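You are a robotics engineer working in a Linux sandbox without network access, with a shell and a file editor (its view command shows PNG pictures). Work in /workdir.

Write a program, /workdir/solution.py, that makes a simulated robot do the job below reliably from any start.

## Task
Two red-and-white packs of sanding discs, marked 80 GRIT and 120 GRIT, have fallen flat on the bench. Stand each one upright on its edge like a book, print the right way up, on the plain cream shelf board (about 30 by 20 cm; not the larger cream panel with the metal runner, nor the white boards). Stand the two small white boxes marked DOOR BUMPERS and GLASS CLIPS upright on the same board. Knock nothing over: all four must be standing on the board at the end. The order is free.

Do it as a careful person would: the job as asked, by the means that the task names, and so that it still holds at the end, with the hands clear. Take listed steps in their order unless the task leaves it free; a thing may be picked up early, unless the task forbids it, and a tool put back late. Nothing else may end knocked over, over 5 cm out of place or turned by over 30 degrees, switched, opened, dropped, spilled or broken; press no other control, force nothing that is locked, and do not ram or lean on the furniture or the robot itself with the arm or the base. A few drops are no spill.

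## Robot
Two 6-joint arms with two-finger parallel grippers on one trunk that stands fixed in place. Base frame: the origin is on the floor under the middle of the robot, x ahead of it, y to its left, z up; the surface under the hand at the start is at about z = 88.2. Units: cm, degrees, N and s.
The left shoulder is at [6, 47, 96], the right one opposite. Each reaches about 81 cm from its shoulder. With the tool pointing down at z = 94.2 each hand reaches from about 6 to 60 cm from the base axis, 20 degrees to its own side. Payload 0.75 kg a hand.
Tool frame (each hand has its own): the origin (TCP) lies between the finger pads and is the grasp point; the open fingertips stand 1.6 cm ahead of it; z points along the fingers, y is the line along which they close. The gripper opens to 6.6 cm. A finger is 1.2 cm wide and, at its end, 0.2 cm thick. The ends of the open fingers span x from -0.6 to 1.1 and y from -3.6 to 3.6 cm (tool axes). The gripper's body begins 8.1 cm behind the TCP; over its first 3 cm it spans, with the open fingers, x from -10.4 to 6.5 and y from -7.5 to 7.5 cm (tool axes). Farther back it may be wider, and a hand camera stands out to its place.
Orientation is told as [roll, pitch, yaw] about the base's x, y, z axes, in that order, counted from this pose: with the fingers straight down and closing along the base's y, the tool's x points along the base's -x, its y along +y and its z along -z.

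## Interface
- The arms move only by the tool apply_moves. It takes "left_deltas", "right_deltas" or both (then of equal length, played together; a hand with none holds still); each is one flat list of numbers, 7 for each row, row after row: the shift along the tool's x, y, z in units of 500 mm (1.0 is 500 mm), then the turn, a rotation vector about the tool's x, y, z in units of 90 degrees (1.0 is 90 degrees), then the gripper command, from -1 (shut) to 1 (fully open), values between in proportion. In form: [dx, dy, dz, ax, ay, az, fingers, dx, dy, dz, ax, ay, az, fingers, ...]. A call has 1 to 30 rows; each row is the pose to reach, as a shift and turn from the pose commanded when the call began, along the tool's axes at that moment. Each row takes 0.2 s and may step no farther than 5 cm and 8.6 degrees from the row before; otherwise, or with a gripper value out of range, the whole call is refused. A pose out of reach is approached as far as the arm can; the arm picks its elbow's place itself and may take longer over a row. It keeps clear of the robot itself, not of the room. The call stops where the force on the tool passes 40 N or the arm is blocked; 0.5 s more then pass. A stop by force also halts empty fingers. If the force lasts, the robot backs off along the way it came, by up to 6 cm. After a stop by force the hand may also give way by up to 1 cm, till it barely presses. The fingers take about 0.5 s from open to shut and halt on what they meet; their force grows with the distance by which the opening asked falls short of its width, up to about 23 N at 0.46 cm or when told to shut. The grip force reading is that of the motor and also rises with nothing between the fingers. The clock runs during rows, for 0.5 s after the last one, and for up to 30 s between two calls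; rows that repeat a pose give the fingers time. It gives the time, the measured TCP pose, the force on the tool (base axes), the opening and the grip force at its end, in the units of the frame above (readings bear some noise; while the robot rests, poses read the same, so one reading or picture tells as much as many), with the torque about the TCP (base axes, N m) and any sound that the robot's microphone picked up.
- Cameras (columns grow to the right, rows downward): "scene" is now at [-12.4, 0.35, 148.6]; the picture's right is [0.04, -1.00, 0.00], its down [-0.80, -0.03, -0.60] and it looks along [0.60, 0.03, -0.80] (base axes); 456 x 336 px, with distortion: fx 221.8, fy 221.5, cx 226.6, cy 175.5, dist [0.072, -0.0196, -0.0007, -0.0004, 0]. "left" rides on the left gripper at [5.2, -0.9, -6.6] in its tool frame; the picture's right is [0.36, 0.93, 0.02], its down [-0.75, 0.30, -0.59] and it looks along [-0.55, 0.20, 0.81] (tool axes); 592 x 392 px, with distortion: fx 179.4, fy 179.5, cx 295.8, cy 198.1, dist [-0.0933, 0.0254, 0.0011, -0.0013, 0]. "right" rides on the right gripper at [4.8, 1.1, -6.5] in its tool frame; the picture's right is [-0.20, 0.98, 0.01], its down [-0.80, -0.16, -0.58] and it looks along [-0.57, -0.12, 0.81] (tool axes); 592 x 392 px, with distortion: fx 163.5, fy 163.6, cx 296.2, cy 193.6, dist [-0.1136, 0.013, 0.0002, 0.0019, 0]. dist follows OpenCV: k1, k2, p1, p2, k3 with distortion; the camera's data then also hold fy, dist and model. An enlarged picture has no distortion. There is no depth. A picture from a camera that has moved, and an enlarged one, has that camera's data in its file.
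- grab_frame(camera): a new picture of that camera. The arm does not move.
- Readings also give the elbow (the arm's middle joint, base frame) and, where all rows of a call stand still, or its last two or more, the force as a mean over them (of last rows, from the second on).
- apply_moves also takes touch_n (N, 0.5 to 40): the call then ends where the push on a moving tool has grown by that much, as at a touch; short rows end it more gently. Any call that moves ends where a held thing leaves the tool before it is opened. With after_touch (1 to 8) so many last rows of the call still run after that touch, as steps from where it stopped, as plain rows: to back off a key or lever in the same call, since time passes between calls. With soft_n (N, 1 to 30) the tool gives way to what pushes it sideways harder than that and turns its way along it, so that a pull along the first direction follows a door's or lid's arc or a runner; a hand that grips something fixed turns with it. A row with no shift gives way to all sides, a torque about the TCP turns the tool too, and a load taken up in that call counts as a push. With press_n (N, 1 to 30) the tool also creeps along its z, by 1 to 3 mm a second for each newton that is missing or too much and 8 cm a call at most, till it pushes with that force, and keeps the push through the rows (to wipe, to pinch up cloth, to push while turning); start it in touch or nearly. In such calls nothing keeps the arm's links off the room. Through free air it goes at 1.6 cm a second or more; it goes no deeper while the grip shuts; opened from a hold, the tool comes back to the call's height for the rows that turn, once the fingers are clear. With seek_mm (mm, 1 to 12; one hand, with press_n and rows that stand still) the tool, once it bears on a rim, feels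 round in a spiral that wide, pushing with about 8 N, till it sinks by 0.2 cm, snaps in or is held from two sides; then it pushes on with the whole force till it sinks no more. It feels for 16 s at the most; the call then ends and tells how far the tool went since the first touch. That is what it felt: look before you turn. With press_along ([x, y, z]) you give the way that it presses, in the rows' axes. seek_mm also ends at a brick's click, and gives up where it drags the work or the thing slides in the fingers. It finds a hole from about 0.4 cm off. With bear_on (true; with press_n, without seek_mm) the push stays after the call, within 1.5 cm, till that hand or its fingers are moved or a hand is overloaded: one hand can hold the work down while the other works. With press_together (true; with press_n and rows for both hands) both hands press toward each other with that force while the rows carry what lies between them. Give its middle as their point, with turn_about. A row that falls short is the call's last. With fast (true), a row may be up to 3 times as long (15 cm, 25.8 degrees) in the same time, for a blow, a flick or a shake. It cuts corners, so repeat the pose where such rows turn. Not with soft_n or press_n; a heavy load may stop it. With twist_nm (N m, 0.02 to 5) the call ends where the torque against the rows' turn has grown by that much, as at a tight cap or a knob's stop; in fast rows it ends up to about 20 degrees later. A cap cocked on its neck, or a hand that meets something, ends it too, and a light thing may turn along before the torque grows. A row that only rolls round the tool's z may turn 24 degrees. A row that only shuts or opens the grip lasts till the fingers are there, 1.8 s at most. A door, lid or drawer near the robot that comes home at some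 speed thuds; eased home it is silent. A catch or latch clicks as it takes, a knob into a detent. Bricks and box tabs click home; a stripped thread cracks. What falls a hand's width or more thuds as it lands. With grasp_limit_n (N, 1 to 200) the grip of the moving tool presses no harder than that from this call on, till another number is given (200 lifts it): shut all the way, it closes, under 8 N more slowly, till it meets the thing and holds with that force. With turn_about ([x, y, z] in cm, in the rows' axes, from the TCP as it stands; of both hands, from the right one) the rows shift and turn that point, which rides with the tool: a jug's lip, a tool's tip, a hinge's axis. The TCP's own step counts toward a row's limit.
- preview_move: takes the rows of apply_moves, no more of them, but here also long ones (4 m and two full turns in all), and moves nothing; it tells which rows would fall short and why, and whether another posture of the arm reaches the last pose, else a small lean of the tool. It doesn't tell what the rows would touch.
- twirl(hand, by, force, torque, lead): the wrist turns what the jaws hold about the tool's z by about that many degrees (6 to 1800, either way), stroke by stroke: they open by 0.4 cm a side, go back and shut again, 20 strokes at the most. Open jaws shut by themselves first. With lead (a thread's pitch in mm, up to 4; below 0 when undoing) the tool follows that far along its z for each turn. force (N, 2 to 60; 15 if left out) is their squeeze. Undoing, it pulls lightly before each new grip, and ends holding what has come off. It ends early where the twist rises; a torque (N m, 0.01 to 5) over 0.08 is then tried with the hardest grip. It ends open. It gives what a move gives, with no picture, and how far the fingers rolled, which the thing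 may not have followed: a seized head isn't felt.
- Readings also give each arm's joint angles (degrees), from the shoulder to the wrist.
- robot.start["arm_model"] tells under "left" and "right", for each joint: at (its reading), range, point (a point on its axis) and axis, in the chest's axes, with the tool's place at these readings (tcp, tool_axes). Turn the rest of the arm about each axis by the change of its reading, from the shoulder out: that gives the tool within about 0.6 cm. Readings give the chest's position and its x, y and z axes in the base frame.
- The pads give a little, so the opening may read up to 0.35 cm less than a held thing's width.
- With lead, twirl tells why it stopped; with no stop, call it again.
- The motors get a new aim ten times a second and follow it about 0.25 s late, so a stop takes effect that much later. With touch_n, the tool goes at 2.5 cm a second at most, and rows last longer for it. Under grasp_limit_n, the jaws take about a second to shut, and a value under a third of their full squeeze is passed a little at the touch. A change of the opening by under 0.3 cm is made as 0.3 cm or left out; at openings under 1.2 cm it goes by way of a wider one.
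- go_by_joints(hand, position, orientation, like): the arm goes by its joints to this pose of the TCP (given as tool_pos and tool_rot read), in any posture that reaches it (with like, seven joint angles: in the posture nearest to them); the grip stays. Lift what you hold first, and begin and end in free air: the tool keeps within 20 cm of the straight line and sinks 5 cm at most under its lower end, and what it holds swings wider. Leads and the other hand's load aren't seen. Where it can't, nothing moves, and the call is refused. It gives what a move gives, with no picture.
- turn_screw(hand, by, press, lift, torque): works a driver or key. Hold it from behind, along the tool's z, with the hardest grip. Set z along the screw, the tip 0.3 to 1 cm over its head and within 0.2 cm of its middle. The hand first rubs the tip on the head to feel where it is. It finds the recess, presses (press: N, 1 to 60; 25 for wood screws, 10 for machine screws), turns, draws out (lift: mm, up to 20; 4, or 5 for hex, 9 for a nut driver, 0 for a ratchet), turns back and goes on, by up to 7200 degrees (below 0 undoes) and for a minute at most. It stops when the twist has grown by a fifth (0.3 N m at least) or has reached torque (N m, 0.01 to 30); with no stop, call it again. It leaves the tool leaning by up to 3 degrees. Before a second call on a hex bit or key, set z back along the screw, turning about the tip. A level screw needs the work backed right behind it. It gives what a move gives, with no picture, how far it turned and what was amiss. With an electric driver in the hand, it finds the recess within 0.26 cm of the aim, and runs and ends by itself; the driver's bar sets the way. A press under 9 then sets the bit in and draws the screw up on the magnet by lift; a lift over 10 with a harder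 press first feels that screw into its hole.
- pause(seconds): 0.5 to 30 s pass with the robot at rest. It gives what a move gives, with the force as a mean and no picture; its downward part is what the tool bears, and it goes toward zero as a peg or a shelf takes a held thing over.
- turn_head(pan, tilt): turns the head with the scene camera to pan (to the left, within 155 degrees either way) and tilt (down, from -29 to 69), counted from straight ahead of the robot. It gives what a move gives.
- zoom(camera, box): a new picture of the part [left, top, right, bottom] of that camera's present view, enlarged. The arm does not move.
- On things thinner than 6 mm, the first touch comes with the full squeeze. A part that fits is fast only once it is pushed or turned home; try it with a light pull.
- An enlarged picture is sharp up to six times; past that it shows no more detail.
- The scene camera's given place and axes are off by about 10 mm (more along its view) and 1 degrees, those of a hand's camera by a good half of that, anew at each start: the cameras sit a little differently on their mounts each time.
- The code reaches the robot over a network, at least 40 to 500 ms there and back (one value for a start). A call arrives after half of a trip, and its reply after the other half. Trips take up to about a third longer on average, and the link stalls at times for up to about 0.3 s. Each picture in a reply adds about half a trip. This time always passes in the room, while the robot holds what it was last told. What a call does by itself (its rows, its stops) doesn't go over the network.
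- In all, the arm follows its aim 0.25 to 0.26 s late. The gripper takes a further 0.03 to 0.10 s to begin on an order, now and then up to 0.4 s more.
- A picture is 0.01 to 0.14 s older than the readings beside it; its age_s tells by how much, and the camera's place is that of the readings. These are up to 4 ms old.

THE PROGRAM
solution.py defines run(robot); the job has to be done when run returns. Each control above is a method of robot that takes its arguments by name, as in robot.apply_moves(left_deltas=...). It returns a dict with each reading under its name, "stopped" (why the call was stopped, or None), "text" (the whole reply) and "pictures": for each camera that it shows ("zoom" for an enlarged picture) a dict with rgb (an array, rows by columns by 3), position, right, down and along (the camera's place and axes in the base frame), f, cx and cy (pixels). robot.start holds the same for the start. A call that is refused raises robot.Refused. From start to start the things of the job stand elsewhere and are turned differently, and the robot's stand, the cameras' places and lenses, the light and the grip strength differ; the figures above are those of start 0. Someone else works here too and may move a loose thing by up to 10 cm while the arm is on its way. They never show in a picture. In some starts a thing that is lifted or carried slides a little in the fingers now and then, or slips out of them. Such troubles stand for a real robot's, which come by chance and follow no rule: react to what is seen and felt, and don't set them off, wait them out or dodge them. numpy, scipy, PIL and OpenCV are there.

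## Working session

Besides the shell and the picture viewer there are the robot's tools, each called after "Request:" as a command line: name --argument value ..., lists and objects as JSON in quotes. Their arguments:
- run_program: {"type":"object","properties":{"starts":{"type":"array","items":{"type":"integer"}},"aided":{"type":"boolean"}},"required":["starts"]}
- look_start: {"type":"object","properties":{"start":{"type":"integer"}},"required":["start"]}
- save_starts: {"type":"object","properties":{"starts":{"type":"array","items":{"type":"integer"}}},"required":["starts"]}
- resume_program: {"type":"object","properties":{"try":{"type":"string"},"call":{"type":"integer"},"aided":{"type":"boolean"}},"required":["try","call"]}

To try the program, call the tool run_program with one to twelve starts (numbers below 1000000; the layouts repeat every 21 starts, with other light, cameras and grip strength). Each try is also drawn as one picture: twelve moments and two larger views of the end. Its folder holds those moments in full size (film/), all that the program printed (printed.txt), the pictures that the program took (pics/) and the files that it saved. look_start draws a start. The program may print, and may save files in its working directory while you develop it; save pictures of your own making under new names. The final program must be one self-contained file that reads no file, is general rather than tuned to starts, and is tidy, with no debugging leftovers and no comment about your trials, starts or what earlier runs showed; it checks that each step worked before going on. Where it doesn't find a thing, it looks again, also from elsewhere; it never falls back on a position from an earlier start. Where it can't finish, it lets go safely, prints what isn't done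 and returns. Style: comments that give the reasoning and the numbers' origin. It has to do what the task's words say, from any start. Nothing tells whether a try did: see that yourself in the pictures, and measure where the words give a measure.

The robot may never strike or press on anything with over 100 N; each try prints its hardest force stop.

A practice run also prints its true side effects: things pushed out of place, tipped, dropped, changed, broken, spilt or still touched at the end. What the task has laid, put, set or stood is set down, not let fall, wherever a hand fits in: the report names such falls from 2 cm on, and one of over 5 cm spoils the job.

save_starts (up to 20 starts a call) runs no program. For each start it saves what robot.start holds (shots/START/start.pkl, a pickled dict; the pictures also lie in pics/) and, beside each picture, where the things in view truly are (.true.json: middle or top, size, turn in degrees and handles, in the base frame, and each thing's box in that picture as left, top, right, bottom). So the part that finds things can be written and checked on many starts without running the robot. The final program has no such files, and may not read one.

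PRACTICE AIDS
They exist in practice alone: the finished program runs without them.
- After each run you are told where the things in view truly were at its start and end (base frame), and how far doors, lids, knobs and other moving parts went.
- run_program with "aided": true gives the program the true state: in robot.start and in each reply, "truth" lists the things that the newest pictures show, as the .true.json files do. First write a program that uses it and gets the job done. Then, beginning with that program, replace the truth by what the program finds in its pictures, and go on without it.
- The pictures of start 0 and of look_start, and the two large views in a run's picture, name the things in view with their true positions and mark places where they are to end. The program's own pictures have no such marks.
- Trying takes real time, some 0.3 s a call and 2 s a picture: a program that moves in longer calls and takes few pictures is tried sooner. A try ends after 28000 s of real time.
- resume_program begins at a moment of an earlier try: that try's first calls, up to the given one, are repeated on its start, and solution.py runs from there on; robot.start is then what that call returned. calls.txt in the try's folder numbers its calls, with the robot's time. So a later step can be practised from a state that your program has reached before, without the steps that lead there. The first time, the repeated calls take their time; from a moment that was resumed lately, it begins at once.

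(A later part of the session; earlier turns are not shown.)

```bash
cd /workdir && cat src/e_plan.py
```

```text
# ----------------------------------------------------------------------------------------------
# Planning. Only a carton's thickness fits between the fingers, so it is always held by its front
# and back. One that lies flat has to stick out over the bench's edge for that. Grasps, places
# and ways are chosen by costs, where 1 is a slight drawback and 10 a real risk.
# ----------------------------------------------------------------------------------------------

CARRY = 2.8                         # over the board; under 5 cm over the bench, should the thing slip out
OVER_FLAT, OVER_ALL = 4.0, 18.0     # over a lying pack and over a standing one, if there is no way round


def room(points, obstacles):
    """The least distance of each set of points from the obstacles."""
    return np.min([obstacle.distance(points).min(-1) for obstacle in obstacles], axis=0)


def strain(arm, *poses):
    """The cost of working near the end of the arm's reach."""
    spare = np.min([leeway(arm.joints_for(pose)) for pose in poses], axis=0)
    return np.where(spare > 2, 6 * ramp(spare, 16, 2) ** 2, np.inf)


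def near_tools(bench, points):
    """The cost of bringing each set of points near a power tool, whose body juts 4.5 cm beyond its foot."""
    return 12 * ramp(bench.tools.query(points[..., :2], distance_upper_bound=10)[0].min(-1), 10, 4) ** 2


def tool_at(rotation, tip):
    return frame(rotation, tip - rotation @ TIP)


def backed(pose, cm):
    """The tool drawn back along its fingers."""
    return shifted(pose, -np.asarray(cm)[..., None] * pose[..., :3, 2])


def hover(pose):
    """From just before a thing to where the hand's camera sees its inked top.

    The camera sits on the tool's x side and looks across the fingers. From underneath it would see
    little but the room, so a hand that slants by more than 45 degrees that way is tipped down.
    """
    excess = np.maximum(np.degrees(np.arcsin(-0.999 * pose[..., 2, 0])) - 45, 0)
    return shifted(backed(pose, excess / 6) @ frame(about(Y, excess), np.zeros(3)), (-2, 0, 4.5))


def way_out(hold, size):
    """How far the tool has to draw back from a hold to have its fingertips 1 cm off the carton."""
    tip, way = placed(hold, TIP[None])[..., 0, :], hold[..., :3, 2]
    return ((size / 2 + 1 + tip * np.sign(way)) / np.maximum(abs(way), 1e-6))[..., ::2].min(-1)


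@lru_cache(None)
def holds_of(arm, size):
    """Poses of the tool on a carton, in the carton's frame; their costs, and their directions."""
    depths = size[2] / 2 - np.array([1.6, 2.4, 3.2, 4, 5])
    x, z, slant, roll = grid(np.linspace(-1, 1, 9) * (size[0] / 2 - 1.6), np.r_[depths, -depths],
                             np.arange(-175, 176, 7), (0, 180)).T
    holds = tool_at(about(Y, 180 - slant) @ about(UP, roll), np.c_[x, 0 * x, z])
    clear = room(placed(holds, np.vstack(arm.hand_parts(0)[2:])), [Thing(None, size, np.eye(4))]) > 1
    # A deep hold has some length to spare if the carton slides; one over its middle doesn't twist.
    depth = np.minimum(size[0] / 2 - abs(x) + 0.8, size[2] / 2 - abs(z))
    costs = (5 - depth) ** 2 / 4 + (x / 2.5) ** 2 + (slant / 45) ** 2 + 3 * (z < 0)
    return holds[clear], costs[clear], (slant + 2 * roll)[clear]


class Grasp:
    """The open fingers go round a thing at `entry`. Once held, it is at `start`, the tool at start @ hold.

    A `second` grasp is one that can be had only after the thing has been stood up.
    """

    def __init__(self, arm, hold, entry, start, cost, second=False):
        self.arm, self.hold, self.entry, self.start, self.cost, self.second = arm, hold, entry, start, cost, second


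def tipped(bench, thing, angle):
    """A flat carton's pose with its free end raised, and the tool's shift from there to the entry.

    The hand is too thick to come level over the robot's deck. So it comes in at this angle, and
    its lower finger raises the carton to the same angle before the fingers shut.
    """
    ends = np.vstack([side * (thing.pose[:3, :3] * thing.size / 2).T[::2] for side in (1, -1)])
    end = ends[(unit(ends) @ bench.outward).argmax()]
    under = thing.middle - thing.size[1] / 2 * UP
    tip = turned(np.eye(4), angle * unit(np.cross(end, UP)), under - end)
    slack = (FULL_OPENING - thing.size[1]) / 2      # two thirds of the lower finger's go to the upper
    return tip @ thing.pose, under + end - placed(tip, (under + end)[None])[0] + 0.67 * slack * tip[:3, 2]


def grasps_of(bench, thing, obstacles):
    """The best grasp from each direction in which an arm can take the thing, best first."""
    best = {}
    for arm, angle in product(bench.arms, (4, 12, 19, 26) if thing.lies_flat else (0,)):
        holds, costs, directions = holds_of(arm, tuple(thing.size))
        start, sink = tipped(bench, thing, angle) if angle else (thing.pose, np.zeros(3))
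        entry = shifted(start @ holds, sink)
        before = backed(entry, way_out(holds, thing.size))
        lifted = shifted(start @ holds, (bench.shelf + CARRY - thing.bottom) * UP)
        costs = costs + (angle / 22) ** 2 + strain(arm, entry, before, hover(before), lifted)
        left = np.flatnonzero(np.isfinite(costs))
        fingers = placed(entry[left], arm.hand[:2 * len(FINGER)])
        left = left[(room(fingers, [bench.top]) > 0.6) & (room(fingers, [thing]) > 0.3)]
        poses = np.array([entry[left], before[left]])
        body = arm.room_to_body(arm.joints_for(poses)).min(0)
        hand = room(placed(poses, arm.hand), obstacles[1:]).min(0)
        under = room(placed(poses[0], arm.hand[2 * len(FINGER):]), [bench.top])
        costs[left] += (5 * ramp(np.minimum(hand, under), 3, 0.7) ** 2 + 3 * ramp(body, 1.3, 0.3) ** 2
                        + near_tools(bench, placed(poses, arm.hand[::3])).max(0))
        for i in left[(np.minimum(hand, under) > 0.7) & (body > 0.3)]:
            key = arm.side, directions[i]
            if key not in best or costs[i] < best[key].cost:
                best[key] = Grasp(arm, holds[i], entry[i], start, costs[i])
    return sorted(best.values(), key=lambda grasp: grasp.cost)[:60]


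def with_second_grasps(bench, thing, grasps):
    """A thing's grasps, and those that it would offer once stood up where it is, edge-on to the nearer arm."""
    if thing.is_upright or not grasps:
        return grasps
    middle = thing.middle - max(bench.overhang(thing.middle) + 8, 0) * bench.outward
    way = min((middle - arm.shoulder for arm in bench.arms), key=np.linalg.norm)
    there = thing.at(bench.at_rest(np.array([[*middle[:2], heading(way)]]), UPRIGHT, thing.size)[0])
    return grasps + [Grasp(grasp.arm, grasp.hold, grasp.entry, grasp.start, grasps[0].cost + 5 + grasp.cost, True)
                     for grasp in grasps_of(bench, there, bench.obstacles(thing))]


def carrying_costs(thing, grasps, places, others):
    """The cost of bringing a thing by each of these grasps to each of these places, among other cartons."""
    free = np.min([other.separation(thing.at(places)) for other in others], axis=0, initial=9) > 1
    costs = np.full((len(grasps), len(places)), np.inf)
    for grasp, row in zip(grasps, costs):
        arm, hold = grasp.arm, grasp.hold
        left = free & (leeway(arm.joints_for(places @ hold)) > 2)
        if not left.any():
            continue
        tool = places[left] @ hold
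        # Where the straight way takes a joint past its stop, there is a long way round at best.
        midway = arm.joints_for(shifted(blend(grasp.start, places[left], 0.5), CARRY * UP) @ hold)
        swing = (abs(midway - arm.joints_for(grasp.entry)) + abs(arm.joints_for(tool) - midway)).max(1)
        row[left] = (grasp.cost + swing / 150 + 3 * ramp(swing, 180, 300) + 3 * (leeway(midway) < 2)
                     + strain(arm, tool, shifted(tool, CARRY * UP), backed(tool, way_out(hold, thing.size))))
        for other in others:
            hand = room(placed(tool, arm.hand[::3]), [other])
            row[left] += np.where(hand > 1.2, 3 * ramp(hand, 3, 1.2) ** 2, np.inf)
    return costs


class Choices:
    """The places on the board where a thing could stand, with the cost of each by each grasp."""

    def __init__(self, bench, thing, grasps, staying):
        spots = grid(np.arange(-12, 12.1, 1.2), np.arange(-7.2, 7.3, 1.2), np.arange(0, 360, 15))
        places = bench.board.pose @ resting(spots, UPRIGHT, thing.size, BOARD.size[2] / 2)
        margin = bench.margin(thing.at(places))
        places, spots, margin = places[margin > 1.2], spots[margin > 1.2], margin[margin > 1.2]
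        carrying = carrying_costs(thing, grasps, places, staying)
        # A place that no grasp reaches may yet be reached from elsewhere, so it is dear but not barred.
        every = np.vstack([carrying, np.full(len(places), 30)])
        holds = np.array([grasp.hold for grasp in grasps] + [tool_at(FINGERS_DOWN, 2 * UP)])
        self.thing, self.places, self.tools = thing, places, places @ holds[every.argmin(0)]
        # Well inside the rim, square to it, on the side from which the thing comes, and clear of what stays.
        own = (4 * ramp(margin, 3.2, 1) ** 2 + 0.4 * (spots[:, 2] % 90 > 0)
               + 0.06 * np.linalg.norm(places[:, :3, 3] - thing.middle, axis=1)
               + sum(self.crowding(other) for other in staying))
        self.costs, self.least = own + carrying, own + every.min(0)

    def crowding(self, other, place=slice(None)):
        """The cost of each place, or of one, for another thing's being near it, the way there or the hand."""
        there = self.thing.at(self.places[place])
        way, aside = (there.middle - self.thing.middle)[..., :2], (other.middle - self.thing.middle)[..., :2]
        share = np.clip((way * aside).sum(-1) / ((way * way).sum(-1) + 1e-6), 0, 1)
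        barred = ramp(np.linalg.norm(aside - share[..., None] * way, axis=-1), 8, 3)
        space = other.separation(there)
        hand = np.min([other.separation(block.at(self.tools[place] @ block.pose)) for block in HAND_BLOCKS], axis=0)
        return (12 * ramp(space, 5, 0) ** 2 + 100 * ramp(space, 1.3, -5) + 3 * barred
                + 12 * ramp(hand, 2.6, 0.2) ** 2)


def arrange(choices):
    """What each place for the first thing costs the things that follow it.

    From many beginnings, each thing in turn takes the place that is best for it.
    """
    own = [choice.least for choice in choices]

    @lru_cache(None)
    def crowding(i, j, place):
        """The cost of each place of thing i, with thing j at that place. The later of the two is hindered."""
        if j < i:
            return choices[i].crowding(choices[j].thing.at(choices[j].places[place]))
        return choices[j].crowding(choices[i].thing.at(choices[i].places), place)

    def attempt():
        picks = [RANDOM.choice(np.flatnonzero(costs < costs.min() + 5)) for costs in own]
        for _ in range(3):
            total = 0
            for i in RANDOM.permutation(len(picks)):
                shared = sum((crowding(i, j, pick) for j, pick in enumerate(picks) if j != i), 0 * own[i])
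                picks[i] = (own[i] + shared).argmin()
                total += own[i][picks[i]] + shared[picks[i]] / 2
        return total, picks

    _, picks = min(attempt() for _ in range(40))
    return sum(crowding(0, j, pick) for j, pick in enumerate(picks) if j)


def find_way(bench, arm, thing, hold, goal, obstacles):
    """Poses of a thing from where it is to the goal, all as low as the goal; None if there are none.

    The way is straight, or leads by one or two stops at which the thing is as level as at the goal.
    What is carried from the bench's edge may first go inward, just as it is.
    """
    floor = thing.at(goal).bottom
    start = shifted(thing.pose, (floor - thing.bottom) * UP)
    way_there, slid = (goal - start)[:3, 3], thing.at(goal).lies_flat
    # Stops lie well over the bench, and short of the tools and fittings at its back.
    nearest, furthest = max(-7, bench.overhang(goal[:3, 3])), max(start[0, 3], goal[0, 3]) + 3
    # What is nearer than 2 cm at either end may stay that near.
    needs = [min(2.0, other.separation(thing.at(np.array([start, goal]))).min() - 0.3) for other in obstacles]

    def stop(share):
        point = start[:3, 3] + share * way_there + RANDOM.normal(size=3) * RANDOM.uniform(2, 10)
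        point -= max(bench.overhang(point) - nearest, 0) * bench.outward
        yaw = RANDOM.normal() * RANDOM.choice((0, 30, 120)) * (not slid)    # what is slid can't be turned
        return frame(about(UP, yaw) @ goal[:3, :3], (min(point[0], furthest), point[1], goal[2, 3]))

    def length(stops):
        # A stretch counts more while the thing isn't yet upright, and where a slip would take it off the bench.
        poses = np.array([start, *stops, goal])
        cm, degrees = gap(poses[:-1], poses[1:])
        tilted = poses[:-1, 2, :3] @ goal[2, :3] < 0.9
        risk = 1.5 * ramp(bench.overhang(poses[:, :3, 3]), -8, -2) * (not slid)
        return (cm + degrees / 8) @ (1 + risk[:-1] + risk[1:]) + cm @ tilted

    routes = [[]] + [[stop(share) for share in np.sort(RANDOM.random(1 + k % 2))] for k in range(400)]
    inward = bench.overhang(thing.middle) + 7
    if inward > 1 and not slid:
        routes += [[shifted(start, -inward * bench.outward), *stops] for stops in routes[:200]]
    for stops in sorted(routes, key=length)[:2 * len(routes) // 3]:
        poses = sweep(start, *stops, goal)
        poses = shifted(poses, np.outer(floor - thing.at(poses).bottom, UP))
        if (all(other.separation(thing.at(poses)).min() > need for other, need in zip(obstacles, needs))
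                and arm.can_follow(poses @ hold, 2)
                and room(placed(poses @ hold, arm.hand), obstacles).min() > 0.7):
            return poses
    return None


def cheapest_way(bench, thing, grasps, places, costs):
    """The cheapest of these grasps and places between which there is a way; None if there is none.

    Gives the grasp, and the thing's poses from there to just over the place.
    """
    obstacles = bench.obstacles(thing)
    for height in CARRY, OVER_FLAT, OVER_ALL:
        left = costs.copy()
        for _ in range(min(40, np.isfinite(left).sum())):
            g, p = np.unravel_index(left.argmin(), left.shape)
            grasp, place = grasps[g], places[p]
            leaving = backed(place @ grasp.hold, np.linspace(0, way_out(grasp.hold, thing.size), 4))
            if room(placed(leaving, grasp.arm.hand), obstacles).min() > 1.2:
                way = find_way(bench, grasp.arm, thing.at(grasp.start), grasp.hold,
                               shifted(place, height * UP), obstacles)
                if way is not None:
                    return grasp, np.concatenate([way, sweep(way[-1], shifted(place, CARRY * UP))[2:]])
            # What is much like this choice would likely fail in the same way.
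            alike = gap(place, places)[0] < 3
            left += 0.7 * alike
            left[g] += 0.3 + 2 * alike
            left[g, p] = np.inf
    return None


def plan_standing_nearby(bench, thing, grasps):
    """A grasp and a way that stand a thing about where it is, ready for a new hold; None if there are none.

    It is stood upright, or else on its side if it can be turned upright from there.
    """
    obstacles, grasps = bench.obstacles(thing), [grasp for grasp in grasps if not grasp.second]
    spots = grid(np.arange(-9, 10, 3), np.arange(-9, 10, 3), np.arange(0, 360, 15)) + thing.middle * (1, 1, 0)
    rests = [UPRIGHT] if thing.is_upright else [UPRIGHT, ON_SIDE, ON_SIDE.T]
    there = thing.at(np.vstack([bench.at_rest(spots, rest, thing.size) for rest in rests]))
    level = (bench.board.separation(there) > 1.5) | (bench.margin(there) > 1.2)
    places = there.pose[level & (bench.overhang(there.corners).max(1) < -3) & (bench.overhang(there.middle) < -6)]
    # Only the spot that it covers is known to be bare, so the nearer the better. Unturned, it gains nothing.
    cm, degrees = gap(thing.pose, places)
    costs = carrying_costs(thing, grasps, places, obstacles[2:]) + np.where(degrees > 25, 0.4 * cm, np.inf)
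    least, onward = costs.min(0, initial=np.inf), np.full(len(places), np.inf)
    while np.isfinite(least).any() and np.isfinite(onward).sum() < 8:
        p = least.argmin()
        there = thing.at(places[p])
        cost = Choices(bench, there, grasps_of(bench, there, obstacles), obstacles[2:]).costs.min(initial=30)
        if there.is_upright or cost < 16:
            onward[p] = cost
        least[gap(there.pose, places)[1] < 25] = np.inf      # the next to be weighed is turned otherwise
    return cheapest_way(bench, thing, grasps, places, costs + onward)


def plan_placing(bench, queue):
    """The cheapest grasp of a thing, and its way to just over a place on the board; None if there are none.

    `queue` maps that thing, and then those that follow it, to their grasps. A thing that is hard
    to bring to the board upright in one go is stood nearby, to be taken again.
    """
    (thing, grasps), *later = queue.items()
    choices = [Choices(bench, *entry, bench.others(*queue)) for entry in queue.items()]
    places, costs = choices[0].places, choices[0].costs + arrange(choices)
    for other, _ in later:
        costs[:, other.separation(thing.at(places)) < 1] = np.inf
    direct, indirect = np.split(costs, [sum(not grasp.second for grasp in grasps)])
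    easy = np.where(direct < indirect.min(initial=np.inf), direct, np.inf)
    plan = cheapest_way(bench, thing, grasps, places, easy)
    if plan is None and len(indirect):
        plan = plan_standing_nearby(bench, thing, grasps) or cheapest_way(bench, thing, grasps, places, direct)
    return plan


def plan_move(bench, queue):
    """The queue, headed by the carton to be moved next; that carton's grasp and its way.

    If the first in the queue finds no place, one that stands on the board already makes room for it.
    """
    (thing, grasps), *_ = queue.items()
    plan = plan_placing(bench, queue)
    if plan:
        return queue, *plan
    standing = [other for other in bench.things if bench.stands_on_board(other)]

    @lru_cache(None)
    def cost_without(gone):
        staying = [other for other in standing if other is not gone]
        return Choices(bench, thing, grasps, staying).costs.min(initial=np.inf)

    for other in sorted((other for other in standing if cost_without(other) < np.inf), key=cost_without):
        longer = {other: grasps_of(bench, other, bench.obstacles(other)), **queue}
        plan = plan_placing(bench, longer)
        if plan and abs(other.at(plan[1][-1]).corners - other.corners)[:, :2].max() > 1.5:
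            return longer, *plan
    plan = plan_standing_nearby(bench, thing, grasps)
    if plan is None:
        raise Trouble('there is no way to bring it onto the board')
    return queue, *plan


class Shove:
    """A way for an arm's fingertips that moves a thing to where it is easier to take, by these grasps."""

    def __init__(self, arm, way, grasps, cost):
        self.arm, self.way, self.grasps, self.cost = arm, way, grasps, cost


def sliding_way(bench, thing, goal):
    """An arm, and the way of its open fingertips as they bear on a flat carton and draw it to the goal."""
    # They bear behind its middle, so that it can't see-saw over the bench's edge.
    spot = thing.middle + thing.size[1] / 2 * UP - 0.13 * thing.size[0] * bench.outward
    yaw, slant = grid(np.arange(0, 360, 15), np.arange(-45, 46, 15)).T
    tools = tool_at(about(UP, heading(bench.outward) + yaw) @ about(Y, 180 - slant), spot)
    holds = inverse(thing.pose) @ tools
    costs = np.array([strain(arm, tools, hover(shifted(tools, UP)), goal @ holds) + (slant / 20) ** 2
                      + abs(np.sin(np.radians(yaw))) + abs(arm.joints_for(tools)[:, 5]) / 200
                      + 20 * ramp(room(placed(tools, arm.hand), bench.obstacles(thing)), 2, 0.7)
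                      for arm in bench.arms])
    for k in np.argsort(costs, axis=None)[:min(6, np.isfinite(costs).sum())]:
        arm, i = bench.arms[k // len(holds)], k % len(holds)
        way = find_way(bench, arm, thing, holds[i], goal, bench.obstacles(thing))
        if way is not None:
            return arm, shifted(tools[i], (way[:, :3, 3] - thing.middle) * (1, 1, 0))
    return None


def plan_sliding(bench, thing):
    """The best shove that draws a flat carton part way over the bench's edge; None if there is none."""
    obstacles, along = bench.obstacles(thing), np.cross(UP, bench.outward)
    face, top = np.sign(thing.pose[2, 1]) * UP, unit(thing.pose[:3, 2] * (1, 1, 0))
    foothold = 0.2 * thing.size[0]      # how far its middle stays inside the edge
    nearest = thing.middle - (bench.overhang(thing.middle) + foothold) * bench.outward
    nearest = frame(np.column_stack([np.cross(face, top), face, top]),
                    np.r_[nearest[:2], bench.level + thing.size[1] / 2])
    best = None
    for shift in sorted(np.arange(-45, 46, 3), key=abs):
        there, effort = thing.at(shifted(nearest, shift * along)), 0.8 + 0.12 * abs(shift)
        if best and best.cost < effort + 1.2:
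            break
        if abs(there.middle[1]) < 45 and min(other.separation(there) for other in obstacles[1:]) > 1:
            grasps = grasps_of(bench, there, obstacles)
            if grasps and (best is None or effort + grasps[0].cost < best.cost):
                sliding = sliding_way(bench, thing, there.pose)
                if sliding:
                    best = Shove(*sliding, grasps, effort + grasps[0].cost)
    return best


def plan_turning(bench, thing):
    """The best shove that turns a standing carton; None if there is none.

    Far out, the hand has to slant along the arm, and so can't take a carton that faces it squarely.
    Pushed low down near one end, the carton turns about its other end and doesn't tip.
    """
    obstacles, shoves = bench.obstacles(thing), []
    for away, end, angle in product((thing.pose[:3, 1], -thing.pose[:3, 1]), (-1, 1), (20, 35)):
        aside = end * np.cross(away, UP)
        half = abs(aside @ thing.pose[:3, :3]) @ thing.size / 2
        spot = thing.middle + (half - 1.3) * aside - thing.size[1] / 2 * away
        spot[2] = thing.bottom + 0.9 * thing.size[1]
        swing = turned(np.eye(4), end * angle * UP, thing.middle - 0.8 * half * aside)
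        there, push = thing.at(swing @ thing.pose), placed(swing, spot[None])[0] - spot
        if any(other.separation(there) < min(1.5, other.separation(thing) - 0.1) for other in obstacles[1:]):
            continue
        grasps = grasps_of(bench, there, obstacles)
        for arm, yaw, slant in product(bench.arms, range(-45, 46, 15), (30, 45, 56, 66)):
            tool = tool_at(about(UP, heading(push) + yaw) @ about(Y, 180 - slant), spot)
            ends = shifted(tool, np.array([-1.8 * unit(push), push]))
            hand = placed(ends, np.vstack(arm.hand_parts(0)))
            cost = (2 + angle / 35 + (grasps[0].cost if grasps else 15) + (yaw / 45) ** 2
                    + strain(arm, *ends, hover(ends[0])) + near_tools(bench, hand).max())
            if (np.isfinite(cost) and room(hand, obstacles).min() > 1
                    and room(hand[0], [thing]) > 0.8 and room(hand[1], [there]) > -0.6):
                shoves.append(Shove(arm, sweep(*ends), grasps, cost))
    return min(shoves, key=lambda shove: shove.cost, default=None)
```

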